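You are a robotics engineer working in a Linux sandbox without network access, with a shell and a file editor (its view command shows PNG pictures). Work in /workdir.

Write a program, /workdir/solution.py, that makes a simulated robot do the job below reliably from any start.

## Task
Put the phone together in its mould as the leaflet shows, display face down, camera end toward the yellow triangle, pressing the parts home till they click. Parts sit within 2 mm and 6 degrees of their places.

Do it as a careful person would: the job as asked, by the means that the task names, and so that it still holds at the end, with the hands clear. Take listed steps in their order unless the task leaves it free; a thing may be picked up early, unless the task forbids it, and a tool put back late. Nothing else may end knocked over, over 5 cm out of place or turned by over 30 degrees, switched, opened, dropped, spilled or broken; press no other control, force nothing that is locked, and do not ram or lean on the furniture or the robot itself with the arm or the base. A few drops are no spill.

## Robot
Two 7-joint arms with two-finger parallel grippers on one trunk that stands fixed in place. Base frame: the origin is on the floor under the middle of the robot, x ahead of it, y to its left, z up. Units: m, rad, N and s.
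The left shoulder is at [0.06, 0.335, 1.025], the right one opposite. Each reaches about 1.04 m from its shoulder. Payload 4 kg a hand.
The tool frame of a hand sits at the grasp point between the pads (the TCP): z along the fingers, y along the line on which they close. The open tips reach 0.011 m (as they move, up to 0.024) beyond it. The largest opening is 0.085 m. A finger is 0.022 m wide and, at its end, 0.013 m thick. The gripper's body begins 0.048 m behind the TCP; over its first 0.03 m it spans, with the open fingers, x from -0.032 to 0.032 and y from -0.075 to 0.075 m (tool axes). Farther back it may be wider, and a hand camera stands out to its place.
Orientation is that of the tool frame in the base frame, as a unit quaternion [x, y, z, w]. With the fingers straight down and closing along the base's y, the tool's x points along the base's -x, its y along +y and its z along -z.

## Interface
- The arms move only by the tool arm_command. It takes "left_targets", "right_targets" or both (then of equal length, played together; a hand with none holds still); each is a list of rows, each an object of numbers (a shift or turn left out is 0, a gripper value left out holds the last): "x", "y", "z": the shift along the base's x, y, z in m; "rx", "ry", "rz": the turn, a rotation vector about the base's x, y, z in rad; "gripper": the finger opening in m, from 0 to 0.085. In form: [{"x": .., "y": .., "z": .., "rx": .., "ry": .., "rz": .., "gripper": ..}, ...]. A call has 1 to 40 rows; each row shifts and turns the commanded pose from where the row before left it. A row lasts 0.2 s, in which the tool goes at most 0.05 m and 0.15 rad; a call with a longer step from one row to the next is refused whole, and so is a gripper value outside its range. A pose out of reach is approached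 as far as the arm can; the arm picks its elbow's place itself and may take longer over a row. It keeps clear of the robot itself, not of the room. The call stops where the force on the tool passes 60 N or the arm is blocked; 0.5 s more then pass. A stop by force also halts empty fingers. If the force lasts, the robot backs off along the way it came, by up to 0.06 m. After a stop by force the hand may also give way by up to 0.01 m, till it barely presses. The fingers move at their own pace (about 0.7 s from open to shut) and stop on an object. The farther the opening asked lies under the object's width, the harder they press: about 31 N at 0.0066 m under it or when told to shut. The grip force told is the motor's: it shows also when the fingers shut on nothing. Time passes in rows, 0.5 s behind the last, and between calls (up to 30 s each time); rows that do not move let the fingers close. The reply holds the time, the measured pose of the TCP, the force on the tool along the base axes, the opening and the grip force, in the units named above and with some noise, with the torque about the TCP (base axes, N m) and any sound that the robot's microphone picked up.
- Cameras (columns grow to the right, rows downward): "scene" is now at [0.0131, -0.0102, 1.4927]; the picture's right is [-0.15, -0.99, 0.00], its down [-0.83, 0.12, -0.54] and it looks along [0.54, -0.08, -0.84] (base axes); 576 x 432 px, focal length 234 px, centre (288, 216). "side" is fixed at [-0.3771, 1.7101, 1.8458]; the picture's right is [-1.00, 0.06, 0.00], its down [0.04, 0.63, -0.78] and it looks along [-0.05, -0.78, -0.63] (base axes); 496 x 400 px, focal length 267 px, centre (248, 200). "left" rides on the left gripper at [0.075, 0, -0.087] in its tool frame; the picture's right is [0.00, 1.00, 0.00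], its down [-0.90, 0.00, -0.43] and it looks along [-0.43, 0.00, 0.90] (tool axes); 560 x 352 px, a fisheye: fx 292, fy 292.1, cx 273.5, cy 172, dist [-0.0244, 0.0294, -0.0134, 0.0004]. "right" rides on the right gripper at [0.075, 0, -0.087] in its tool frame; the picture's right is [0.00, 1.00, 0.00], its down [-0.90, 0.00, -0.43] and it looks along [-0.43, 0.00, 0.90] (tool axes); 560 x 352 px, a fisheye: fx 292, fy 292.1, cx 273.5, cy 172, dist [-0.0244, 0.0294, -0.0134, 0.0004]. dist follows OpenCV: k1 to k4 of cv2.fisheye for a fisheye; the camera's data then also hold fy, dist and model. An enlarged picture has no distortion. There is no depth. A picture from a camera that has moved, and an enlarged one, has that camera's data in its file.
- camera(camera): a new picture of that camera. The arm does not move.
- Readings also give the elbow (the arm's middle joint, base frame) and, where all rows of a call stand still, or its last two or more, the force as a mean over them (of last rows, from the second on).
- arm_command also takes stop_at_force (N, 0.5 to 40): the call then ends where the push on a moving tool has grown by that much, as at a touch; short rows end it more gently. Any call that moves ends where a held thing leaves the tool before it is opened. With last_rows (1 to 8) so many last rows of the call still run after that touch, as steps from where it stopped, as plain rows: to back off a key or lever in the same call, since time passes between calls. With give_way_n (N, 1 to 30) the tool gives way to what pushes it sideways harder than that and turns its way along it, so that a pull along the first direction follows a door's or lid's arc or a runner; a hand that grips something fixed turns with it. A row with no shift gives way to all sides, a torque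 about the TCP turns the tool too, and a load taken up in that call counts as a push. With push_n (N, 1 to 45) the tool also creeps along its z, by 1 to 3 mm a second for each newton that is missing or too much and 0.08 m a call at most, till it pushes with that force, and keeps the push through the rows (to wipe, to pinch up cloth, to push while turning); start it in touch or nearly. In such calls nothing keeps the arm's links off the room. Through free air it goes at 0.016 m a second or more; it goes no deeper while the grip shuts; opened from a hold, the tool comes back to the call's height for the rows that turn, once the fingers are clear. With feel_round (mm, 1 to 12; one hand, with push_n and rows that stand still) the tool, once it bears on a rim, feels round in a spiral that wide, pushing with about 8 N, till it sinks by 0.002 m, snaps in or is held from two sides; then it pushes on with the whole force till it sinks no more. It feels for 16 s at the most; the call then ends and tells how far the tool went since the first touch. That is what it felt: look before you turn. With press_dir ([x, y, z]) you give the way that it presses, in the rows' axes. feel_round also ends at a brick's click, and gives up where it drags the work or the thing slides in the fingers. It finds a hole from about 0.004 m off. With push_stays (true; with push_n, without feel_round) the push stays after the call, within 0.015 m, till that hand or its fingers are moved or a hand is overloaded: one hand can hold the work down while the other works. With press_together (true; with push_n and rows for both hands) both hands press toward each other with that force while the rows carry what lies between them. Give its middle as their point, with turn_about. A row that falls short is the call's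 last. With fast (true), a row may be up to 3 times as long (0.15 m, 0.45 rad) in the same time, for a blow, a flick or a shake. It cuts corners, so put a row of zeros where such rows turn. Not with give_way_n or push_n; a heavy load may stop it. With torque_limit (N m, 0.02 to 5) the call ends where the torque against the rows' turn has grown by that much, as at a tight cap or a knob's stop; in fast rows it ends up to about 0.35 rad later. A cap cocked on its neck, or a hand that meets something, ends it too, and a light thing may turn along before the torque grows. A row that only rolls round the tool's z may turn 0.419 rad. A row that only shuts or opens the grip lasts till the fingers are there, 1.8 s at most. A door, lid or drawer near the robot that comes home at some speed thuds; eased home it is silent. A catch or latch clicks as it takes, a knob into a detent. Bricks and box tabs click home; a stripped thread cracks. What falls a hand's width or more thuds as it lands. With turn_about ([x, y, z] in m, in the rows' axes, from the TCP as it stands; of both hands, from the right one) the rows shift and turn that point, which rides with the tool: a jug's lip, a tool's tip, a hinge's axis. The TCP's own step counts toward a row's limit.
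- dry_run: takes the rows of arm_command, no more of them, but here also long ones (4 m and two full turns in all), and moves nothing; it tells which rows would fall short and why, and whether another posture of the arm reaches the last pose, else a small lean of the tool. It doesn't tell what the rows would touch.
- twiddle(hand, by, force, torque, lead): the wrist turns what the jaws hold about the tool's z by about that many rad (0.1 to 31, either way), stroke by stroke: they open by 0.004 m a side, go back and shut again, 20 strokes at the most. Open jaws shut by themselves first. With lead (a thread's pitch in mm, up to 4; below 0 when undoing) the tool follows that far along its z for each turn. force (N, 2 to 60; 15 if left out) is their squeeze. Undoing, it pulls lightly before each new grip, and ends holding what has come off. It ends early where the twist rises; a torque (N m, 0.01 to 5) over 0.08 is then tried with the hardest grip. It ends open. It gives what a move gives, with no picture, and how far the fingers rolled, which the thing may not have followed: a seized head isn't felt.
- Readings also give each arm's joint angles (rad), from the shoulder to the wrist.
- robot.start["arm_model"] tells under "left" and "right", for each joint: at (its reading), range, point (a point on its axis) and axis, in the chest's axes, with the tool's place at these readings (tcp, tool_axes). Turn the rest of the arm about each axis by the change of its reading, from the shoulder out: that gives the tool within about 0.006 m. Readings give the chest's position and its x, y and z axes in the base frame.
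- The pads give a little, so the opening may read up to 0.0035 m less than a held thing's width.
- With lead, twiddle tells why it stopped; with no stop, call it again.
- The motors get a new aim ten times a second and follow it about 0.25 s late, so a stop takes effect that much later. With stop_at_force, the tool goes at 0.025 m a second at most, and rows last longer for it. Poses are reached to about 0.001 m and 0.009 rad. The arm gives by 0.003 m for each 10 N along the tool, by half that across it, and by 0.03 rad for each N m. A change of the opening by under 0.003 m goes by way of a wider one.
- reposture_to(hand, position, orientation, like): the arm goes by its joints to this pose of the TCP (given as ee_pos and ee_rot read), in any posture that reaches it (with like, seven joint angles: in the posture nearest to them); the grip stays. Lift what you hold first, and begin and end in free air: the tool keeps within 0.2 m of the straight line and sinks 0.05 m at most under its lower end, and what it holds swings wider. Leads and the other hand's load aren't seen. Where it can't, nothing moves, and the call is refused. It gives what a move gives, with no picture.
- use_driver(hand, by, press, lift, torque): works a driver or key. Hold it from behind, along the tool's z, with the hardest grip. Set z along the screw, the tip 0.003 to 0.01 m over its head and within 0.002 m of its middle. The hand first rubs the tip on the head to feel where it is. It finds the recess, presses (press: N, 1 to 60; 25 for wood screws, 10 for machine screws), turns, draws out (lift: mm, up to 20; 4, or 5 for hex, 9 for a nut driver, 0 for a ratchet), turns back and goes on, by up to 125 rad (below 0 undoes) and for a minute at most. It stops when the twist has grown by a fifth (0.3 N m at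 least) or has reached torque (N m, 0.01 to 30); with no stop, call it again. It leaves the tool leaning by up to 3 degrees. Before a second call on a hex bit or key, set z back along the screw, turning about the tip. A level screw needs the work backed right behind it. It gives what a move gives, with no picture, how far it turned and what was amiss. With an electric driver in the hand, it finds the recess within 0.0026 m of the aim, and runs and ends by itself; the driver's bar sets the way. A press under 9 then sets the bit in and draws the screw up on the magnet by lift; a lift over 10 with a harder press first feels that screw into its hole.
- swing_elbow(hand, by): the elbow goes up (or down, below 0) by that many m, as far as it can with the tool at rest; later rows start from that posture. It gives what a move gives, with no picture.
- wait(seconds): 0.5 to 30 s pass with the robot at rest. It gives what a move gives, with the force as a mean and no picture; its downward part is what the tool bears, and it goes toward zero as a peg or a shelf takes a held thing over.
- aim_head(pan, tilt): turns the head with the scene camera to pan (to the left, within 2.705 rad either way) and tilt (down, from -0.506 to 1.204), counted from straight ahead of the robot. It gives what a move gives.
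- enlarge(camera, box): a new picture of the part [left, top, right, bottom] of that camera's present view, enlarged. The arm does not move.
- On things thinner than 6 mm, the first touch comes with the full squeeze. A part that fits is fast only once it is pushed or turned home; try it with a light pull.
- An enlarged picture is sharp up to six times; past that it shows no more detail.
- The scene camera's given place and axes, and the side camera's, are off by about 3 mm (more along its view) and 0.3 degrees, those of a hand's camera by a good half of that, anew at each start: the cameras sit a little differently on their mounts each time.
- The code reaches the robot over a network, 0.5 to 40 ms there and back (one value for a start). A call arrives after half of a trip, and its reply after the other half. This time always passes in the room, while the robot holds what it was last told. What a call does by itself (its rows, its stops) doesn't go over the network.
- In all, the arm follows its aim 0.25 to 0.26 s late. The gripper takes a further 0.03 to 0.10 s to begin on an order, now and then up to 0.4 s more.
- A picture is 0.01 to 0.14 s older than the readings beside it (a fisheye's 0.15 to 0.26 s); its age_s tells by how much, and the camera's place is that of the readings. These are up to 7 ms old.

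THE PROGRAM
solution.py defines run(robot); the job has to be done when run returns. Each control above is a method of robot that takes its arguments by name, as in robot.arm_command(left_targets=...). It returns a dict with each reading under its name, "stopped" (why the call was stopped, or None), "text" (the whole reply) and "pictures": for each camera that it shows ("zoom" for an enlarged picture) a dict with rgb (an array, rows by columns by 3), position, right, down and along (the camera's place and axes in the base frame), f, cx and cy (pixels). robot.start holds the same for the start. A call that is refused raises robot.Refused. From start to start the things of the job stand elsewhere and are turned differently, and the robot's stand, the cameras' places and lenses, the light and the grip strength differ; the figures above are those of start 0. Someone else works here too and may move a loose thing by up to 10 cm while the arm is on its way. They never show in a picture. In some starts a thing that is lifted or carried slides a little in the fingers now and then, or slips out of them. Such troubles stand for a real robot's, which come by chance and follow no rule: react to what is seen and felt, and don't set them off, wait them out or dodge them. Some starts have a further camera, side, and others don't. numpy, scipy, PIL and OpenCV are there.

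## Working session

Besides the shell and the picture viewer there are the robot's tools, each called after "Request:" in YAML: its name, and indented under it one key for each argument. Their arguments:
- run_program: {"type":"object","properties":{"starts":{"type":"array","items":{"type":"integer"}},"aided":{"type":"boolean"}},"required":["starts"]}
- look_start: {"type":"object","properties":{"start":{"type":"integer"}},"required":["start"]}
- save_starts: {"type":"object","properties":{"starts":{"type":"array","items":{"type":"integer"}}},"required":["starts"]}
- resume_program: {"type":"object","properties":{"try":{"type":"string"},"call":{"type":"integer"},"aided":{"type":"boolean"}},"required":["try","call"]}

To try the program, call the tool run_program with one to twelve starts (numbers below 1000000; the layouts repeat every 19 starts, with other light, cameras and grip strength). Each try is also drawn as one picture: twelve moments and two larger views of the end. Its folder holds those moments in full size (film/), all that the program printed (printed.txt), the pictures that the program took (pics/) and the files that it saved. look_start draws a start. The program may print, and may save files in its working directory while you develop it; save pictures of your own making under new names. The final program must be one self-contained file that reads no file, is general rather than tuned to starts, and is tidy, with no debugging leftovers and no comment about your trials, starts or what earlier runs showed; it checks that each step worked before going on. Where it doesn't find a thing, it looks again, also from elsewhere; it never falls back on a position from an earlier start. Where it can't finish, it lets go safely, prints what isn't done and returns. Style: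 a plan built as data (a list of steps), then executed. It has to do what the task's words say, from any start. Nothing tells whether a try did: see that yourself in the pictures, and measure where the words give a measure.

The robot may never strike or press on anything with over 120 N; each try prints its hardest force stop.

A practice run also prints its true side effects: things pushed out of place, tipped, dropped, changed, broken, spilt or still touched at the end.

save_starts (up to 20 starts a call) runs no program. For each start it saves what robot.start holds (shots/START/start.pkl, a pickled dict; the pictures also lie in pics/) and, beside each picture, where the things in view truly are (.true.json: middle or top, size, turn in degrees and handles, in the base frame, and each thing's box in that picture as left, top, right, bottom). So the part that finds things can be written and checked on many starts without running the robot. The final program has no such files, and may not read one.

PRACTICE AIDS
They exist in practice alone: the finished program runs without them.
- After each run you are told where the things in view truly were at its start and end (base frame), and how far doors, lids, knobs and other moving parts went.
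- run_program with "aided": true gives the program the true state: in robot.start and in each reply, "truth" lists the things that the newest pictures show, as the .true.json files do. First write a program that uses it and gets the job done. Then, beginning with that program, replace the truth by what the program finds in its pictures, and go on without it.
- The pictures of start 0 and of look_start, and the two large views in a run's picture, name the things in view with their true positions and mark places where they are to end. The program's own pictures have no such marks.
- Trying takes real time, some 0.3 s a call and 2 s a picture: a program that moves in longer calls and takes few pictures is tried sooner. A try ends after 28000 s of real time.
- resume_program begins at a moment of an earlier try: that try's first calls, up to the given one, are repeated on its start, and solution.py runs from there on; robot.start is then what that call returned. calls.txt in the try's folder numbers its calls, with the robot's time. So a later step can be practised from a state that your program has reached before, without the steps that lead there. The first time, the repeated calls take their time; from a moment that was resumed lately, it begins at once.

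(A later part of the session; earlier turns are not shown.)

```bash
cd /workdir && cat src/d_job.py | sed -n 470,910p
```

```text
            if score < (0.25 if aside else 0.35):
                raise Trouble("it is not where it was seen")
            guess = fit.pose
            frames.append(guess)
        return views, *triangulate(views, frames, shape)

    def inspect(self, step, guess, ground):
        """Measure how a part lies."""
        shape, leeway = step.shape, max(radius_of(step.shape) / 5, 4)
        views, frame, gap = self.sight(step, guess, ground)
        if leeway < abs(frame[2, 3] - guess[2, 3]) < 30 and gap < leeway + 2:
            views, frame, gap = self.sight(step, frame, ground)
        if gap > leeway + 2 or not -22 < frame[2, 3] - self.mould[2, 3] < 25:
            raise Trouble("the views of it do not agree")
        check_identity(step, views[-1], frame, ground)
        fit = refine(views, shape, frame, (2, 2, 2, 0, 0, 2))
        if fit.support < 0.62 or self.last_seen is not None:
            shift, leans = np.clip(radius_of(shape) / 5, 3, 7), np.minimum(0.8, 20 / bounds(shape)[-1, 1::-1])
            frame = hunt(views, shape, frame, (shift, shift, shift + 2, *leans, 0.35))
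            fit = better(fit, refine(views, shape, frame, (1, 1, 1, 1, 1, bool(step.symmetry))), 0.05)
        if fit.support < (0.33 if is_glossy(shape) else 0.5):
            raise Trouble("its edges do not fit the pictures")
        lies, things = inverse(self.mould) @ fit.pose, self.clutter(step)
        rise = max(highest([thing for thing in things if thing.high < lies[2, 3] + p.low + 2.4],
                           carry(lies, at_height(p.outline, 0))) - p.low for p in shape) - lies[2, 3]
        if rise < -2.4:
            rise = min(np.subtract(LEVELS, lies[2, 3]), key=abs)
        if abs(rise) < 2.4 and tilt_of(fit.pose) * radius_of(shape) < 1:
            ray = carry(fit.pose, (0, 0, height_of(shape))) - views[1].camera[:3, 3]
            fit = refine(views[1:], shape, pose(*ray * rise / ray[2]) @ levelled(fit.pose), (2, 2, 0, 0, 0, 2))
        return self.oriented(step, fit.pose)

    def oriented(self, step, frame):
        """Of the poses in which a part looks the same, take the one most in line with the kit."""
        grain = self.grains.setdefault(self.hand.name, yaw_of(frame))
        turn = yaw_of(frame) - grain
        return frame @ pose(yaw=(wrap(turn, 2 * np.pi / step.symmetry) if step.symmetry else 0) - turn)

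    def find(self, step):
        """Look for a part till it is found. Notes on which side it lies and gives its pose."""
        for guess in self.guesses(step):
            self.use(guess.hand)
            try:
                self.last_seen = self.inspect(guess.step, self.oriented(guess.step, guess.pose), guess.ground)
                self.lying = guess.step
                return self.last_seen
            except Trouble as trouble:
                print(f"{step.part}: {trouble}")
                self.last_seen = guess.pose if self.last_seen is None else self.last_seen
        raise Trouble(f"the {step.part} was not found")

    # moving a part

    def ways(self, step, frame):
        """The ways to take a part where it lies, best first. The tips go down till they just press on what is there."""
        shape, local = step.shape, inverse(self.mould)
        flanks, ways = carry(frame, flanks_of(shape)), []
        area = carry(local @ frame, bounds(shape, 40))
        home = self.home_of(step)
        at_home = np.linalg.norm((frame - home)[:3, 3]) < 2.5 and tilt_of(frame) < 0.05 and not step.roll
        things = TABLE if at_home else [p for p in self.clutter(step) if highest([p], area) > -np.inf]
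        choices = [(step.grip, frame @ pose(yaw=turn)) for turn in (0, np.pi)[:1 + (step.roll == np.pi)]]
        choices += [(grip, frame) for grip in SPARE_GRIPS.get(step.part, []) if not step.roll]
        choices += [(grip, basis) for basis in (frame, levelled(frame))[:1 + (tilt_of(frame) > 0.05)]
                    for grip in other_grips(carry(inverse(basis), flanks))]
        for grip, basis in choices:
            usual = grip is step.grip
            later = home if not usual else frame if step.roll else self.seat_of(step)
            try:
                tool = self.fingers_at(grip, grip.tip, grip.width, basis, later @ inverse(frame) @ basis,
                                       flips=(0,) if usual and step.roll else (0, np.pi))
            except Trouble:
                continue
            opening = grip.width + grip.gap + 3 * (at_home and usual)
            rise = max(headroom(things, local @ tool, grip.width, opening) - 0.5, 0)
            bite = bite_of(flanks, raised(tool, rise), grip)
            worth = (min(bite, 3) - 3 * (bite < BITE) + (1.2 if usual else -1.5 * abs(grip.lean))
                     - sum(likeness(tool, other) for other in self.failed) - 0.015 * np.hypot(grip.x, grip.y))
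            ways.append(Way(worth, bite, grip, raised(tool, max(rise - 0.8, 0)), opening))
        if not ways:
            raise Trouble("the arm does not reach it")
        return sorted(ways, key=lambda way: -way.worth)

    def shove_to(self, step, lies, goal, heading, relief):
        """How the shut fingers push a part from one pose to another in the mould's frame, or None if they cannot."""
        flanks = flanks_of(step.shape)
        for aside in (0, -7, 7) if bounds(step.shape)[-1, :2].min() > 15 else (0,):
            line, rears, tops = pose(*lies[:2, 3], 0, heading) @ pose(y=aside), [], []
            for x, y, z in (carry(inverse(line) @ frame, flanks).T for frame in (lies, goal)):
                rears.append(x[abs(y) < PAD_WIDTH / 2].min())
                tops.append(z[(abs(y) < PAD_WIDTH / 2) & (x < rears[-1] + 1.6)].max())
            for depth in (PAD_DEPTH, BODY_DEPTH):
                path = [line @ pose(x - depth) for x in np.linspace(rears[0] - 2.5, rears[1], 12)]
                floors = [relief.under_fingers(place) for place in path]
                tips = max(max(floors) + 0.8, min(tops) - 3.5)
                grazing = min(tops) - tips < 1.5
                if (max(tops) - tips < BODY_BACK or depth == BODY_DEPTH) and (
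                        not grazing or np.ptp(floors) < 1 and min(tops) > tips - 0.5):
                    ends = [self.mould @ raised(place, tips) for place in (path[0], path[-1])]
                    with suppress(Trouble):
                        start = self.fingers_at(Press("x", 0, 0), 0, 0, *ends)
                        return Shove(0, start, (ends[1] - ends[0])[:3, 3], grazing, self.mould @ goal)
        return None

    def shoves(self, step, frame):
        """The ways to push a part over the bench, each worth as much as the best grip at its end."""
        lies, relief = inverse(self.mould) @ frame, Relief(self.clutter(step))
        for heading in np.append(np.arange(12) * np.pi / 6, yaw_of(lies) + np.arange(4) * np.pi / 2):
            if abs(wrap(heading - yaw_of(lies), np.pi / 2)) * radius_of(step.shape) > 15:
                continue
            for k, goal in enumerate(itertools.islice(relief.pushed(step.shape, lies, heading), 25)):
                shove = self.shove_to(step, lies, goal, heading, relief) if k in (3, 5, 8, 12, 16, 20, 24) else None
                if shove:
                    with suppress(Trouble):
                        tried = sum(likeness(shove.start, other) for other in self.failed)
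                        yield shove._replace(worth=self.ways(step, shove.goal)[0].worth - 0.04 * k - tried)

    def make_room(self, step, frame, worth):
        """Push a part to where a grip of more worth can take it. Gives whether there is such a place."""
        hand, shove = self.hand, max(self.shoves(step, frame), key=lambda shove: shove.worth, default=None)
        if shove is None or shove.worth < worth + 0.5:
            return False
        self.failed.append(shove.start)
        hand.travel(raised(shove.start, 8), self.level, 0)
        hand.grip(0)
        hand.settle(raised(shove.start, 8), 0.7, 0.03)
        hand.feel(shove.start, 3, 2)
        if hand.miss(shove.start)[0][2] < -2:
            raise Trouble("the fingers met something on the way down")
        if shove.grazing:
            hand.slide(shove.shift)
        else:
            hand.settle(shove.start, 0.7, 0.03)
            hand.feel(pose(*shove.shift) @ shove.start, 3, 2.5)
        self.last_seen = shove.goal
        hand.move(pose(*-1.5 * shove.shift / np.linalg.norm(shove.shift)) @ raised(hand.tool, 12), stride=3)
        return True

    def pick(self, step, frame, way):
        """Take a part and lift it."""
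        hand, grip, target = self.hand, way.grip, way.tool
        self.failed.append(target)
        over = raised(target, way.bite + 2.5)
        hand.travel(over, max(self.level, frame[2, 3] + 20), way.opening)
        if np.abs(hand.miss(over)[0][:2]).max() > 0.9:
            hand.settle(over, 0.7, 0.03)
        hand.feel(raised(target, 1), 4)
        for attempt in range(3):
            if hand.settle(target, 0.4, 0.012) > max(way.bite - 1.3, 1.5):
                raise Trouble("the fingers met something on the way down")
            before = hand.tool
            hand.grip(grip.width - SQUEEZE)
            if abs(hand.tool[2, 3] - before[2, 3]) < 0.45 or hand.push > 2.5 or attempt == 2:
                break
            hand.grip(way.opening)
        askew = turn_of(inverse(target) @ hand.tool)[2]
        held = inverse(hand.tool) @ frame @ pose(grip.x, grip.y, 0, -askew) @ pose(-grip.x, -grip.y)
        if abs(hand.opening - grip.width) > 1.4 + 1.6 * abs(grip.lean) + 0.3 * grip.width * tilt_of(frame) ** 2:
            hand.grip(hand.opening + 5)
            raise Trouble("the fingers did not close on it")
        held[1, 3] -= carry(held, (grip.x, grip.y, 0))[1]
        self.taken, self.held = step, held
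        lowest = min(hand.tips[2], *carry(frame, bounds(step.shape))[:, 2])
        hand.move(raised(hand.tool, 4), stride=2)
        hand.move(raised(hand.tool, self.level - lowest - 4), stride=8)
        self.in_hand(step)
        self.failed.pop()

    def transport(self, step, target):
        """Bring the held part to a pose of the tool, going round the parts that wait rather than over them."""
        hand, shape = self.hand, step.shape
        start, goal = ((inverse(self.mould) @ tool @ self.held)[:2, 3] for tool in (hand.tool, target))
        above = raised(target, max(self.level - carry(target, (0, 0, tip_reach(step.grip.width)))[2], 0))
        near = [(inverse(home), bounds(SHAPES[name])[-1, :2] + bounds(shape, 9)[-1, :2])
                for name, home in self.waiting(step).items() if home[0, 3] * hand.side < 0]

        def at(point):
            return pose(*self.mould[:3, :2] @ (point - goal)) @ above

        def toll(points):
            return 1 + 8 * sum((np.abs(points @ to[:2, :2].T + to[:2, 3]) < size).all(-1) for to, size in near)

        corners = np.array([start, goal] + [home[:2, 3] for home in self.homes.values() if home[0, 3] * hand.side < 0])
        grid = itertools.product(*(np.arange(low, high, 12) for low, high in zip(corners.min(0), corners.max(0))))
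        for point in route(start, goal, [point for point in grid if hand.reaches(at(point))], toll):
            hand.move(at(point), stride=25)
        hand.travel(target, self.level, stride=25)

    def put_back(self, step):
        """Set the held part on its stand, or on the mat if it has fallen over."""
        hand, home = self.hand, self.home_of(step)
        self.transport(step, raised(home, 18) @ inverse(self.unrolled(step)))
        self.in_hand(step)
        target = raised(home, 0.8) @ inverse(self.unrolled(step))
        hand.feel(raised(target, 1.5), 3, 2.5)
        hand.settle(target, 0.5, 0.02)
        hand.grip(hand.opening + 3)
        self.last_seen, self.held = home, None
        hand.move(raised(hand.tool, 9), stride=3)

    def turn_over(self, step):
        """Swing the hand till the held part shows its face, or tips onto it, and let it go over the mat."""
        hand, spot = self.hand, self.home_of(step)
        lean = min(step.roll - LEAN, 1.22)
        above = upright(spot @ pose(0, 10, 60, np.pi), step.grip.width)
        target = upright(spot @ pose(0, 10, 0, np.pi) @ rigid(turn=(-lean, 0, 0)), step.grip.width)
        undersides = [carry(target, [(-49, 0, -76), (-PAD_WIDTH / 2, 0, tip_reach(step.grip.width))])[:, 2] - (15, 0),
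                      carry(target @ self.held, bounds(step.shape))[:, 2]]
        target = raised(target, spot[2, 3] + 3 - np.concatenate(undersides).min())
        hand.travel(above, self.level + 25, stride=25)
        hand.move(raised(target, 25), stride=25)
        hand.feel(target, 4, 3)
        hand.grip(hand.opening + 6)
        self.last_seen, self.held = spot, None
        hand.move(raised(hand.tool, 35), stride=8)
        hand.move(above)
        hand.unwind()

    def put_down(self, step):
        """Set the held part on whatever is below it."""
        self.hand.feel(raised(self.hand.tool, -45), 3, 2.5)
        self.hand.grip(max(self.hand.opening, step.grip.width) + 4)

    def let_go(self):
        """After trouble: set a part that is still held down, and lift the hand clear."""
        hand = self.hand
        for set_down in (self.put_back, self.put_down):
            hand.rest()
            if self.held is not None:
                self.last_seen = hand.tool @ self.held
                if hand.holds:
                    with suppress(Trouble):
                        set_down(self.taken)
        self.held = None
        for opening in (None, hand.opening + 5):        # a slip may be told late, which stops one of these lifts
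            with suppress(Trouble):
                hand.move(raised(hand.tool, max(self.level - hand.tips[2], 5)), opening, 8)

    def in_hand(self, step, around=()):
        """Measure how the held part sits between the fingers. Gives the view."""
        hand, shape = self.hand, step.shape
        view = hand.look(carry(hand.tool @ self.held, bounds(shape, 16)))
        axes, frame = [0, 1, 2, 3, 4, 5] if step.grip.along == "x" else [1, 0, 2, 4, 3, 5], view.tool @ self.held
        slack = np.take((0.4, 0.4, 0.03, 0.03, 0.3, 0.002 * radius_of(shape)), axes)
        fit = refine([view], shape, frame, slack, around)
        slid = sweep([view], shape, frame, np.take((0.4, 8, 0, 0, 0.7, 0), axes), around)
        if not np.allclose(slid, frame):
            fit = better(fit, refine([view], shape, slid, slack, around), 0.1)
        if fit.support > 0.45:
            self.held = inverse(view.tool) @ fit.pose
        elif not hand.holds:
            raise Trouble("it is not between the fingers")
        return view

    def register(self, step, view, frame):
        """Measure where a part's host lies in a view, leaving out the pixels that the part covers."""
        shape, seat, hidden = step.shape, SEATS[step.host], view.hidden.copy()
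        view.hide(bounds(shape, 0.3), frame)
        around, start = self.scene(seat, step.host), self.mould @ self.play[step.host] @ pose(*seat)
        fit = refine([view], SHAPES[step.host], sweep([view], SHAPES[step.host], start, (1.2, 1.2, 0, 0, 0, 0), around),
                     (0.5, 0.5, 0, 0, 0, 0.3), around)
        view.hidden = hidden
        play = inverse(self.mould) @ fit.pose @ inverse(pose(*seat))
        if fit.support > 0.45 and np.abs(carry(play, seat) - seat).max() < 2.3:
            self.play[step.host] = play

    def unrolled(self, step):
        """The held part's pose, were it not rolled between the pads; it falls level as they open."""
        across = np.eye(3)["xy".index(step.grip.along)]
        rolled = self.held[:3, :3] @ across
        return self.held @ rigid(turn=np.cross(across, self.held[2, :3]) * -rolled[2])

    def drop_of(self, step):
        """How high over its seat a part has to be let go."""
        tool = pose(*step.seat) @ inverse(self.unrolled(step))
        return max(headroom(self.scene(), tool, step.grip.width, step.grip.width + 2), step.catch + 0.6)

    def lay(self, step):
        """Carry the held part over its seat, line it up by sight, lower it and let go."""
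        hand, height, spare, clicks = self.hand, 9, 0, self.hand.clicks
        within = 0.45 if step.host == "mould" else 0.22

        def over():
            return raised(self.seat_of(step), height) @ inverse(self.unrolled(step))

        self.transport(step, over())
        for attempt in range(5):
            view = self.in_hand(step, self.scene(np.add(step.seat, (0, 0, height))))
            self.register(step, view, view.tool @ self.held)
            if attempt and np.abs(hand.miss(over())[0][:2]).max() < within + 0.05 * attempt:
                break
            spare += 0.6 * hand.rubs
            height = self.drop_of(step) + spare
            if not attempt or hand.rubs:
                hand.move(raised(over(), 3 if hand.rubs else 2), stride=4)
            hand.settle(over(), within, max(within / radius_of(step.shape), 0.0035))
            if hand.clicks > clicks:
                break
        hand.grip(step.grip.width + 1.5)
        self.last_seen, self.held = self.seat_of(step), None
        hand.move(raised(hand.tool, 9), stride=3)

    def examine(self, step, loose):
        """Look at a part at its seat; at a loose one, which may be tilted, also from the side. Gives its pose there."""
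        hand, shape, around, views = self.hand, step.shape, self.scene(step.seat), []
        opening, turn = step.grip.width + 24, bool(step.symmetry)
        above = self.fingers_at(step.grip, height_of(shape) + 14, opening, self.seat_of(step))
        for viewpoint in (self.beside(above, self.seat_of(step), hand.side), above) if loose else (above,):
            hand.travel(viewpoint, self.mould[2, 3] + 14, opening)
            views.append(hand.look(carry(self.seat_of(step), bounds(shape, 16))))
        frame = self.seat_of(step)
        if loose:
            frame = sweep(views, shape, raised(frame, 1.4), (4, 4, 1.6, 1.4, 1.4, 1.4 * turn), around, 0.8)
        spans = (0.8, 0.8, 0.8, 0.7, 0.7, 0.7 * turn) if loose else (3, 3, 0, 0, 0, 2.1 * turn)
        frame = sweep(views, shape, frame, spans, around)
        self.register(step, views[-1], frame)
        fit = refine(views, shape, frame, (1, 1, 1, 1, 1, turn) if loose else (1, 1, 0.02, 0.1, 0.1, turn), around)
        if fit.support < 0.4:
            raise Trouble("it does not lie at its seat")
        return inverse(self.seat_of(step)) @ fit.pose

    def centre(self, step, lies):
        """Pinch a part that has missed its seat, which squares it, and shift it over.

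        One that hangs on a rib is taken a little beyond the middle, toward its low side, so that it drops in.
        """
        hand, grip, seat = self.hand, step.grip, self.seat_of(step)
        across = np.eye(3)["xy".index(grip.along)]
        along = np.array([1, 1, 0]) - across
        aim = np.append(-0.4 * np.sign(lies[2, :2]) * (np.abs(lies[2, :2]) > 0.06), 0)
        opening = grip.width + 3 + 2 * abs((lies[:3, 3] - aim) @ across) + PAD_WIDTH * abs(yaw_of(lies))
        pinch = seat @ pose(*aim * across + lies[:3, 3] * along)
        target = self.fingers_at(grip, lies[2, 3] + grip.tip, grip.width, pinch)
        target = raised(target, max(headroom(self.scene(), inverse(self.mould) @ target, grip.width, opening), 0))
        hand.travel(raised(target, 10), self.mould[2, 3] + 16, opening)
        hand.feel(raised(target, 1), 4)
        hand.settle(target, 0.25, 0.012)
        hand.grip(grip.width - SQUEEZE / 2)
        shift = seat[:3, :3] @ ((aim - lies[:3, 3]) * along)
        if aim @ along:
            hand.drag(shift)
        elif np.linalg.norm(shift) > 0.3:
            hand.settle(pose(*shift) @ target, 0.22, 0.012)
        hand.grip(grip.width + 1.5)
        hand.move(raised(hand.tool, 9), stride=3)

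    def press(self, step, force):
        """Press on a part's seat with the shut fingertips. Gives how proud the part still stands."""
        hand, spot, seat = self.hand, step.press, self.seat_of(step)
        pads = carry(pose(spot.x, spot.y, 0, np.pi / 2 * (spot.along == "y")),
                     at_height(outline(-PAD_DEPTH, PAD_DEPTH, -PAD_WIDTH / 2, PAD_WIDTH / 2), 0))
        top = max(highest(step.shape, pads), highest(self.scene(step.seat), pads))
        target = self.fingers_at(spot, top, 0, seat)
        hand.travel(raised(target, 12), seat[2, 3] + top + 12, 0)
        hand.grip(0)
        if hand.feel(raised(target, 3.2), 4, 3):
            hand.settle(raised(target, 3), 0.6, 0.02)
        hand.bear(force, 6, 1.3)
        proud = hand.tips[2] + GIVE * hand.push - seat[2, 3] - top
        hand.move(raised(hand.tool, 12), stride=3)
        return proud

    def fasten(self, step):
        """Press a part home till height, sight and sound agree that it is. Gives its play at the seat."""
        for attempt in range(ROUNDS):
            proud = self.press(step, step.force + min(attempt, 2))
            silent = bool(step.catch) and self.hand.clicks <= self.hand.pops
            loose = proud > 0.7 or silent and (attempt < 2 or proud > 0.3)
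            lies = self.examine(step, loose)
            shift, turn = np.hypot(*lies[:2, 3]), abs(yaw_of(lies))
            if not loose and shift < 1.3 and turn < 0.075:
                return pose(*lies[:2, 3], 0, yaw_of(lies))
            if not loose or shift > 0.45 or turn > 0.03 or tilt_of(lies) > 0.06:
                self.centre(step, lies)
        raise Trouble("it does not go home")

    # one step of the plan

    def at_seat(self, step, frame):
        """Whether a part lies so near its seat that pinching and pressing should bring it home."""
        lies = inverse(self.seat_of(step)) @ frame
        askew = abs(yaw_of(lies)) * radius_of(step.shape) * bool(step.symmetry)
        return np.hypot(*lies[:2, 3]) < 3 and lies[2, 3] < 3 and askew < 2

    def bring(self, step, frame):
        """Lay a part on its seat or, if it lies badly, make it lie better. Gives whether it is at its seat."""
        self.hand.clicks = self.hand.pops = 0
        lying, way = self.lying, self.ways(self.lying, frame)[0]
        if way.worth < 0.3 and self.make_room(lying, frame, way.worth):
            return False
        self.pick(lying._replace(grip=way.grip), frame, way)
        if way.grip is not lying.grip or tilt_of(frame) > 0.25:
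            self.put_back(self.taken)
            return False
        if lying.roll:
            self.turn_over(lying)
            self.lying = step
            return False
        self.lay(step)
        return True

    def install(self, step):
        """Find a part, bring it to its seat and press it home. After any trouble, look anew where it lies."""
        self.last_seen, self.lying, self.failed, stuck = None, step, [], False
        for hand in self.hands:
            hand.clicks = hand.pops = 0
        for attempt in range(TRIES):
            frame = self.find(step)
            lies = inverse(self.mould) @ frame
            if step.part not in self.homes or not attempt and abs(lies[2, 3] - STAND) < 1 and tilt_of(lies) < 0.05:
                self.homes[step.part] = levelled(lies)
            try:
                if stuck or self.lying.roll or not self.at_seat(step, frame):
                    stuck = False
                    if not self.bring(step, frame):
                        continue
                stuck = True
                seated = self.seat_of(step) @ self.fasten(step)
            except Trouble as trouble:
                print(f"{step.part}: {trouble}")
                self.let_go()
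            else:
                self.play[step.part] = inverse(self.mould) @ seated @ inverse(pose(*step.seat))
                self.built.append(step.part)
                return
        raise Trouble(f"the {step.part} could not be put in")


def run(robot):
    work = Work(robot)
    try:
        work.prepare()
        for step in PLAN:
            work.install(step)
    except (Trouble, robot.Refused) as trouble:
        print(f"Stopped: {trouble}.")
    with suppress(Trouble):
        work.hand.park()
    missing = [step.part for step in PLAN if step.part not in work.built]
    print("Not put in: " + ", ".join(missing) if missing else "The phone is put together.")
```

```bash
cd /workdir && cat src/c_arm.py; cat tmp/show.sh; sh tmp/show.sh 056_start44 "motor" | cut -c1-200 | head -120
```

```text
# ------------------------------------------------------------------ the hands

DOWNWARD = np.array([[0, -1, 0, 0], [-1, 0, 0, 0], [0, 0, -1, 0], [0, 0, 0, 1.0]])
MOUNT = pose(75, 0, -87.3) @ rigid(turn=(0, -0.4447, 0)) @ pose(yaw=np.pi / 2)
POSTURE = np.array([0.3, 0.56, -0.8, 1.48, 0.4, 1.3, 2.5])
PARKING = np.array([410, 410, 980])
PAD_WIDTH, PAD_DEPTH = 22, 8
BODY_DEPTH, BODY_BACK = 14, 6    # a finger is this thick from that far behind its tip
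FINGER = ((11, (0, 8), 0), (12, (0, 18), 8), (20, (14, 60), 16))    # half width, span from the pad's face, from the tip
LEANS = sorted(np.arange(-50, 51) / 100, key=abs)


class Trouble(Exception):
    """A step did not work and may be tried again."""


def tip_reach(opening):
    """How far the fingertips stand beyond the tool's origin."""
    return np.sqrt(56.2 ** 2 - (opening / 2 - 6) ** 2) - 31.8


def upright(frame, opening):
    """The tool's pose for which the fingertips, closing along a frame's x, stand on its origin."""
    return frame @ pose(z=tip_reach(opening)) @ DOWNWARD


def raised(frame, height):
    return pose(z=height) @ frame


def camera_pose(picture):
    frame = pose(*np.multiply(picture["position"], 1000))
    frame[:3, :3] = Rotation.from_matrix(np.column_stack([picture[k] for k in ("right", "down", "along")])).as_matrix()
    return frame


def as_row(shift=(0, 0, 0), turn=(0, 0, 0), opening=None):
    row = dict(zip(("x", "y", "z", "rx", "ry", "rz"), map(float, (*np.divide(shift, 1000), *turn))))
    return row if opening is None else {**row, "gripper": float(np.clip(opening, 0, 85)) / 1000}


class Hand:
    """One arm with its gripper and camera."""

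    def __init__(self, robot, name):
        self.robot, self.name, self.side = robot, name, 1 if name == "left" else -1
        self.readings, self.lens = robot.start, robot.start["pictures"][name]
        self.mount, self.clicks, self.pops = MOUNT, 0, 0
        self.mid_heading = self.side * np.radians(95)
        model = robot.start["arm_model"][name]
        shoulder, elbow, wrist, tcp = np.array(model["point"][1::2] + [model["tcp"]]) * 1000
        self.shoulder = shoulder + np.multiply(robot.start["chest position"], 1000)
        self.span = np.linalg.norm(elbow - shoulder) + np.linalg.norm(wrist - elbow) - 6
        self.wrist = (0, 0, -np.linalg.norm(tcp - wrist))

    def reading(self, key):
        return np.array(self.readings[f"{self.name}_{key}"], float)

    @property
    def tool(self):
        frame = pose(*self.reading("ee_pos") * 1000)
        frame[:3, :3] = Rotation.from_quat(self.reading("ee_rot")).as_matrix()
        return frame

    @property
    def opening(self):
        return float(self.reading("grip_width")) * 1000

    @property
    def push(self):
        return self.reading("ft_force")[2]

    @property
    def holds(self):
        return self.reading("finger_force") > 4 and self.opening > 3

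    @property
    def rubs(self):
        return np.hypot(*self.reading("ft_force")[:2]) > 3.5

    @property
    def tips(self):
        return carry(self.tool, (0, 0, tip_reach(self.opening)))

    def heading(self, tool):
        """A tool's turn about the vertical, counted within the range of this wrist."""
        return self.mid_heading + wrap(np.arctan2(-tool[0, 1], tool[1, 1]) - self.mid_heading)

    def reaches(self, tool):
        return (np.linalg.norm(carry(tool, self.wrist) - self.shoulder) < self.span
                and abs(self.heading(tool) - self.mid_heading) < np.radians(158))

    def reachable(self, tool, pivot):
        """Lean a pose about a point till the arm reaches it."""
        axis = np.cross((0, 0, 1), pivot - self.shoulder)
        for lean in LEANS:
            leaning = rigid(pivot, lean * axis / np.linalg.norm(axis)) @ pose(*-pivot) @ tool
            if self.reaches(leaning):
                return leaning
        raise Trouble("the arm does not reach there")

    def is_at(self, target):
        shift, turn = self.miss(target)
        return np.linalg.norm(shift) < 12 and np.linalg.norm(turn) < 0.1

    def note(self, readings):
        """Keep a reply and count the catches heard taking or letting go."""
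        self.readings = readings
        heard = " ".join(line for line in readings["text"].splitlines() if line.startswith("heard"))
        self.clicks += heard.count("snap") + heard.count("click")
        self.pops += heard.count("pop")

    def send(self, rows, **options):
        """Play rows. Gives whether they ran to their end."""
        try:
            self.note(self.robot.arm_command(**{self.name + "_targets": rows}, **options))
        except self.robot.Refused as refusal:
            raise Trouble(f"a move was refused: {refusal}") from refusal
        stopped = self.readings["stopped"]
        if stopped and "left the tool" in stopped:
            raise Trouble("it slipped out of the fingers")
        return not stopped

    def rest(self):
        self.note(self.robot.wait(seconds=0.5))

    def grip(self, opening):
        self.send([as_row(opening=opening)])

    def rows_to(self, target, stride, opening=None):
        tool = self.tool
        shift, swing = target[:3, 3] - tool[:3, 3], self.heading(target) - self.heading(tool)
        lean = turn_of(target @ inverse(pose(yaw=swing) @ tool))
        steps = max(np.linalg.norm(shift) / stride, (abs(swing) + np.linalg.norm(lean)) / 0.14, 1)
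        count = int(min(40, np.ceil(steps)))
        leans = [carry(pose(yaw=swing * (k + 0.5) / count - swing), lean / count) for k in range(count)]
        return [as_row(shift / count, turn + (0, 0, swing / count), opening) for turn in leans]

    def move(self, target, opening=None, stride=45):
        if abs(self.heading(target) - self.heading(self.tool)) > 4:
            self.move(self.tool @ pose(yaw=np.sign(self.heading(self.tool) - self.heading(target)) * 2))
        if not self.send(self.rows_to(target, stride, opening)):
            raise Trouble("the arm was stopped on its way")

    def feel(self, target, stride, force=4):
        """Move slowly till the target or a touch. Gives whether it got there."""
        return self.send(self.rows_to(target, stride), stop_at_force=force)

    def travel(self, target, level, opening=None, stride=45):
        """Rise till the tips are at `level`, cross over and come down on the target."""
        if self.tips[2] < level - 3:
            self.move(raised(self.tool, level - self.tips[2]), stride=10)
        short = max(level - carry(target, (0, 0, tip_reach(0)))[2], 0)
        self.move(raised(target, short), opening, stride)
        if not self.is_at(raised(target, short)):
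            self.unwind()
            self.move(raised(target, short + 80), opening, stride)
            self.move(raised(target, short), opening, 10)
        if not self.is_at(raised(target, short)):
            raise Trouble("the arm does not reach there")
        if short > 3:
            self.feel(target, 4)

    def aim(self, point, heading, lean, distance, level):
        """Go where the camera looks at a point, leaning that far from the vertical."""
        camera = pose(*point, heading) @ DOWNWARD @ rigid(turn=(0, -lean, 0)) @ pose(z=-distance, yaw=np.pi / 2)
        self.travel(self.reachable(camera @ inverse(MOUNT), point), level, 85)

    def miss(self, target):
        """The shift and the turn that would bring the fingertips to a target."""
        point = (0, 0, tip_reach(self.opening))
        return carry(target, point) - carry(self.tool, point), turn_of(target @ inverse(self.tool))

    def settle(self, target, within, twist):
        """The arm ignores tiny steps, so hop and come down anew till it lands on the target.

        Gives how far above the target something held it up, or 0.
        """
        clicks = self.clicks
        for attempt in range(30):
            shift, turn = self.miss(target)
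            ease, gain, blocked = 1 + attempt / 20, max(1 / (attempt + 1.3), 0.25), self.push > 2.5
            lined_up = np.abs(shift[:2]).max() < within * ease and abs(turn[2]) < twist * ease
            if self.clicks > clicks or self.rubs or lined_up and (blocked or abs(shift[2]) < 0.35 * ease):
                break
            rock = 0.012 * self.tool[:3, 0]
            self.send([as_row((*gain * shift[:2], 1.6 + (0.4 if blocked else gain * shift[2])), gain * turn + rock),
                       as_row((0, 0, -1.6), -rock), as_row()])
        return max(-shift[2], 0) * blocked

    def bear(self, force, depth, step):
        """Push straight down, holding the line, till that force or that depth. A click spares the rest of the force."""
        line, clicks = self.tool, self.clicks
        while self.push < (force if self.clicks == clicks else 3.5) and self.miss(line)[0][2] < depth:
            shift, turn = self.miss(line)
            self.send([as_row((*0.6 * shift[:2], -step), 0.3 * turn), as_row(), as_row()])

    def drag(self, shift):
        """Go sideways without a hop, by that shift at least."""
        start, length = self.tips, np.linalg.norm(shift)
        for _ in range(int(length) + 3):
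            left = length - (self.tips - start) @ shift / length
            if left > 0.15:
                self.send([as_row(shift / length * np.clip(left, 0.7, 1.5)), as_row(), as_row()])

    def slide(self, shift):
        """Go along the ground by that shift, just touching it, unless something resists."""
        self.bear(1.5, 2, 1.1)
        start, count = self.tool, int(np.linalg.norm(shift) / 3) + 1
        for share in np.arange(1, count + 1) / count:
            self.send([as_row(self.miss(pose(*share * shift) @ start)[0] * (0.5, 0.5, 0))] * 2, push_n=1.5)
            if np.hypot(*self.reading("ft_force")[:2]) > 7:
                break

    def look(self, points):
        """An enlarged picture that takes in these points."""
        self.rest()
        tool = self.tool
        seen = carry(inverse(tool @ self.mount), points)
        off = np.hypot(seen[:, 0], seen[:, 1])[:, None] + 1e-9
        pixels = self.lens["f"] * np.arctan2(off, seen[:, 2:]) * seen[:, :2] / off + (self.lens["cx"], self.lens["cy"])
        size = np.array(self.lens["rgb"].shape[1::-1])
        half = int(np.clip(np.ptp(pixels, axis=0).max() / 2 + 4, 47, size.min() / 2 - 1))
        middle = np.clip((pixels.min(0) + pixels.max(0)) / 2, half, size - half).astype(int)
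        reply = self.robot.enlarge(camera=self.name, box=[int(v) for v in (*(middle - half), *(middle + half))])
        view = View(reply["pictures"]["zoom"], tool @ self.mount, tool)
        for sign, (half_width, gaps, back) in itertools.product((-1, 1), FINGER):
            view.hide(list(itertools.product((-half_width, half_width), sign * np.add(gaps, self.opening / 2),
                                             tip_reach(self.opening) - np.array([back, back + 42]))), tool)
        return view

    def park(self):
        """Rise and go aside, out of the other hand's way."""
        self.move(raised(self.tool, np.clip(PARKING[2] - self.tips[2], 0, 80)), stride=10)
        self.move(upright(pose(*PARKING * (1, self.side, 1), 0.6 * self.side - np.pi / 2), 0))

    def unwind(self):
        """Park in the posture from which the arm can follow the hand all over its side of the bench."""
        self.park()
        like = POSTURE * (self.side, 1, 1, 1, 1, 1, 1)
        like[6] -= self.side * self.heading(self.tool)
        with suppress(self.robot.Refused):
            self.note(self.robot.reposture_to(hand=self.name, position=self.reading("ee_pos").tolist(),
                                              orientation=self.reading("ee_rot").tolist(), like=like.tolist()))

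awk "/== sabotage $2/{f=1} f{print} /^R $2/{if(f)exit}" /workdir/runs/$1/log.txt | grep -v "route" | sed 's/deg \[ *-\?0\. *-\?0\. /d[/; s/  */ /g; s/moved.*//; s/; the commanded.*//' | awk '/^ score/{printf " %s",$2; next} {printf "\n%s",$0}' | cut -c1-${3:-200}
```

```bash
cd /workdir && grep -n "^R \|^== \|^R" runs/056_start44/log.txt | head -60; wc -l runs/056_start44/log.txt; cat src/dev.py | head -150
```

```text
123:== 0 display (call 90)
161:== done display calls 59 real 73s
162:== 1 middle frame (call 149)
201:== done middle frame calls 81 real 89s
202:== 2 selfie camera (call 230)
245:== done selfie camera calls 65 real 87s
246:== 3 earpiece (call 295)
287:== done earpiece calls 49 real 74s
288:== 4 main board (call 344)
332:== done main board calls 68 real 104s
333:== 5 wide camera (call 412)
380:== done wide camera calls 75 real 96s
381:== 6 main camera (call 487)
428:== done main camera calls 71 real 87s
429:== 7 board cover (call 558)
470:== done board cover calls 70 real 80s
471:== 8 vibration motor (call 628)
511:== done vibration motor calls 52 real 57s
512:== 9 charging board (call 680)
579:== done charging board calls 106 real 147s
580:== 10 loudspeaker (call 786)
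636:== done loudspeaker calls 119 real 201s
637:== 11 port cover (call 905)
678:== done port cover calls 59 real 82s
679:== 12 battery (call 964)
712:== done battery calls 50 real 63s
713:== 13 link cable (call 1014)
754:== done link cable calls 52 real 69s
755:== 14 back (call 1066)
791:== done back calls 45 real 74s
792:== 15 lens cover (call 1111)
832:== done lens cover calls 59 real 93s
833 runs/056_start44/log.txt


# ================= development hooks =================
import pickle, time, os, traceback
np.set_printoptions(precision=2, suppress=True, linewidth=200)
TAIL = 14
DEV = dict(n=0, calls=0, step='', views=[], work=None, truth=None, curve=[])
def _overlay(v, shape, frame, around=(), size=420):
    im = np.ascontiguousarray(v.rgb[:, :, ::-1]).copy(); e = visible_edges(v, shape, frame, around)
    im[v.hidden > 0] = im[v.hidden > 0] * 0.8 + (0, 0, 30)
    k = size / im.shape[0]; im = cv2.resize(im, None, fx=k, fy=k, interpolation=cv2.INTER_AREA)
    if len(e.points):
        seen = inverse(v.camera) @ frame; px, n = edge_pixels(v, e, seen); f, nn, tr = match_edges(v, e, seen, 0.4)
        for p, q, n_, t, cc in zip(px, f, nn, tr, e.contrast):
            ok = abs((p - q) @ n_) < 0.3 and t > 0.15; u = (p + 0.5) * k - 0.5
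            cv2.circle(im, (int(u[0] * 16), int(u[1] * 16)), 8, ((0, 255, 0) if cc.any() else (255, 255, 0)) if ok else (0, 0, 255), -1, cv2.LINE_AA, 4)
    return np.ascontiguousarray(im[::-1, ::-1][:size, :size])
_vinit = View.__init__
def _v(self, picture, camera, tool=None):
    _vinit(self, picture, camera, tool); self.rgb = picture['rgb']; self.call = DEV['calls']
    DEV['views'].append(dict(call=self.call, step=DEV['step'], f=self.f, cx=picture['cx'], cy=picture['cy'], camera=camera, tool=tool,
                             w=DEV['work'].hand.opening, hand=DEV['work'].hand.name, fits=[]))
    self.meta = DEV['views'][-1]; cv2.imwrite(f'v{self.call:04d}.png', self.rgb[:, :, ::-1])
View.__init__ = _v
_refine = refine
def refine(views, shape, frame, slack, around=()):
    fit = _refine(views, shape, frame, slack, around)
    name = next((n for n, s in SHAPES.items() if s is shape), 'tumbled'); who = traceback.extract_stack()[-2].name
    views[-1].meta['fits'].append((who, name, frame, fit.pose, fit.support))
    im = _overlay(views[-1], shape, fit.pose, around); DEV['n'] += 1
    cv2.putText(im, f"{DEV['n']} c{views[-1].call} {who} {name} {fit.support:.2f}", (3, 14), 0, 0.5, (255, 255, 255), 1, cv2.LINE_AA)
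    cv2.imwrite(f"ov{DEV['n']:03d}.jpg", im)
    w = DEV['work']; ref = w.moulds.get(w.hand.name, np.eye(4)); d = inverse(ref) @ fit.pose; m = inverse(frame) @ fit.pose
    print(f"    ov{DEV['n']} {who} {name} s={fit.support:.2f} at {d[:3,3]} deg {np.degrees(turn_of(d))} moved {m[:3,3]}")
    return fit
_locate = locate
def locate(*a, **k):
    r = _locate(*a, **k); print(f'      score {r[0]:.2f}'); return r
def _where(h):
    w = DEV['work']; ref = w.moulds.get(w.hand.name, np.eye(4))
    return f"tips {carry(inverse(ref), h.tips)} w={h.opening:.1f} gf={h.reading('finger_force')} F={h.reading('ft_force')}"
def _wrap(cls, name, after):
    f = getattr(cls, name)
    def g(self, *a, **k):
        c = DEV['calls']; r = f(self, *a, **k); print(f"  [{DEV['calls']}] {name}({DEV['calls']-c}):", after(self, r, *a, **k)); return r
    setattr(cls, name, g)
Hand._settle = Hand.settle
_wrap(Hand, 'settle', lambda s, r, t, *a, **k: f'{r:.1f} miss {s.miss(t)[0]} {np.round(s.miss(t)[1]*1000)} ' + _where(s))
_wrap(Hand, 'bear', lambda s, r, *a, **k: f'clicks {s.clicks} ' + ' '.join(DEV['curve']) + (DEV['curve'].clear() or ' ') + _where(s))
_wrap(Hand, 'grip', lambda s, r, *a, **k: _where(s))
_wrap(Work, 'measure_mould', lambda s, r, *a: f'{r[:3,3]} {np.degrees(yaw_of(r)):.2f} mount {(inverse(MOUNT)@s.hand.mount)[:3,3]} {turn_of(inverse(MOUNT)@s.hand.mount)*1000}')
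_wrap(Work, 'examine', lambda s, r, *a, **k: f'LIES {r[:3,3]} deg {np.degrees(turn_of(r))}')
_wrap(Work, 'press', lambda s, r, *a, **k: f'PROUD {r:.2f}')
_wrap(Work, 'centre', lambda s, r, *a, **k: 'CENTRED')
_wrap(Hand, 'drag', lambda s, r, *a, **k: _where(s))
_wrap(Work, 'drop_of', lambda s, r, *a: f'{r:.2f}')
_wrap(Work, 'ways', lambda s, r, *a: 'WAYS ' + ' | '.join(f'{w.worth:.1f} b{w.bite:.1f} {w.grip.along} {np.array(w.grip[1:])} tilt {np.pi-tilt_of(w.tool):.2f}' for w in r[:3]))
_wrap(Work, 'make_room', lambda s, r, *a: f'MAKE ROOM {r}')
_wrap(Hand, 'slide', lambda s, r, sh: f'{sh} ' + _where(s))
_wrap(Work, 'put_back', lambda s, r, *a: 'PUT BACK')
_wrap(Work, 'turn_over', lambda s, r, *a: 'TURNED OVER')
_wrap(Work, 'find', lambda s, r, *a: f'FOUND roll {s.lying.roll:.1f} spin {s.lying.spin:.1f} {(inverse(s.mould)@r)[:3,3]} {np.degrees(turn_of(inverse(s.mould)@r))}')
_route = route
def route(a, b, *k):
    r = _route(a, b, *k); print('    route', a, r.tolist() and r.round(), b); return r
_lay = Work.lay
OFFSETS = {}
def _l(self, step):
    off = OFFSETS.pop(step.part, None)
    return _lay(self, step if off is None else step._replace(seat=tuple(np.add(step.seat, (*off, 0)))))
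Work.lay = _l
_likeliest = likeliest
_cands = candidates
def candidates(*a, **k):
    r = _cands(*a, **k); DEV.setdefault('sc', []).extend((round(s, 2), tuple(int(v) for v in carry(inverse(DEV['work'].moulds.get(DEV['work'].hand.name, np.eye(4))), f[:3, 3])[:2])) for s, f in r); return r
def likeliest(*a, **k):
    DEV['sc'] = []; t = time.time(); r = _likeliest(*a, **k); print('    likeliest', sorted(DEV['sc'], reverse=True)[:5], f'{time.time()-t:.0f}s'); return r
_tri = triangulate
def triangulate(*a):
    r = _tri(*a); print(f"      tri z {r[0][2,3]-DEV['work'].mould[2,3]:.1f} gap {r[1]:.1f}"); return r
class Spy:
    def __init__(s, r): s._r = r; s.start = r.start; s.Refused = r.Refused
    def __getattr__(s, n):
        f = getattr(s._r, n)
        def g(**k):
            DEV['calls'] += 1; r = f(**k)
            if r.get('truth'): DEV['truth'] = r['truth']
            if n != 'enlarge' and DEV['work'] and hasattr(DEV['work'], 'moulds'):
                h = DEV['work'].hand; old = h.readings; h.readings = r
                try: open('trace.txt', 'a').write(f"{DEV['calls']} {traceback.extract_stack()[-3].name} {h.name[0]} {_where(h)} hd {np.degrees(h.heading(h.tool)):.1f} q {h.reading('joint angles')}\n")
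                except KeyError: pass
                h.readings = old
            extra = [t[:110] for t in r['text'].split('\n') if t and not t.startswith(('time_s', 'left', 'right', 'chest', 'head '))]
            if extra and n != 'enlarge': print(f"  [{DEV['calls']}] {n}", extra)
            if n == 'arm_command' and traceback.extract_stack()[-3].name in ('bear', 'rub'):
                h = DEV['work'].hand; h.readings = r; DEV['curve'].append(f"{h.tips[2]-DEV['work'].moulds.get(h.name, pose(z=757.85))[2,3]:.1f}/{h.push:.0f}")
            return r
        return g
_init = Work.__init__
def _i(self, robot):
    DEV['work'] = self; _init(self, robot)
Work.__init__ = _i
_install = Work.install
def _dump(w):
    return dict(calls=DEV['calls'], moulds=w.moulds, grains=w.grains, play=w.play, hand=w.hand.name, mounts=[h.mount for h in w.hands], homes=w.homes, mats=[tuple(p) for p in w.mats])
def _inst(self, step):
    k = PLAN.index(step)
    if k < FIRST: self.built.append(step.part); self.play.setdefault(step.part, np.eye(4)); return
    if k > LAST: return
    DEV['step'] = step.part; t = time.time(); c = DEV['calls']
    print(f"== {k} {step.part} (call {DEV['calls']})"); pickle.dump(_dump(self), open(f'state{k}.pkl', 'wb'))
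    try: return _install(self, step)
    finally:
        print('  TRUTH', [(t['name'], t['centre'], t['yaw'], t['tilt'], t['foot_top_z']) for t in DEV['truth'] or [] if step.part in t['name']])
        print(f"== done {step.part} calls {DEV['calls']-c} real {time.time()-t:.0f}s"); pickle.dump(DEV['views'], open('views.pkl', 'wb'))
        pickle.dump(_dump(self), open(f'state{k+1}.pkl', 'wb'))
Work.install = _inst
if RESUME:
    def _prep(self):
        s = pickle.load(open(RESUME + f'/state{FIRST}.pkl', 'rb')); by = {h.name: h for h in self.hands}
        self.moulds, self.grains, self.play, self.hand = s['moulds'], s['grains'], s['play'], by[s['hand']]; DEV['calls'] = s['calls']
        for h, m in zip(self.hands, s['mounts']): h.mount = m
        if 'homes' in s: self.homes, self.mats = s['homes'], [Prism(*p) for p in s['mats']]; return
        over = []
        for n, p, rgb, f, c, cam, tool, hid in s['overviews']:
            v = View(dict(rgb=rgb, f=f, cx=c[0], cy=c[1]), cam, tool); v.hidden = hid; over.append((by[n], p, v))
        self.map_parts(over)
    Work.prepare = _prep
    _hinit = Hand.__init__
    def _hi(self, robot, name):
        if 'left' not in robot.start.get('pictures', {}) or 'right' not in robot.start['pictures']:
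            robot.start['pictures'] = pickle.load(open('/workdir/shots/0/start.pkl', 'rb'))['pictures']
        _hinit(self, robot, name)
    Hand.__init__ = _hi
_run = run
def run(robot):
    import sys, io
    out = sys.stdout; sys.stdout = open('log.txt', 'w', buffering=1)
    try: _run(Spy(robot))
    except Exception: traceback.print_exc(file=sys.stdout)
    finally:
        sys.stdout.close(); sys.stdout = out; pickle.dump(DEV['views'], open('views.pkl', 'wb'))
        L = open('log.txt').read().split('\n')
        print('\n'.join([l[:150] for l in L if l and not l.startswith((' ', '=='))][-TAIL:] + [l for l in L if l.startswith('==')][-1:]))
```

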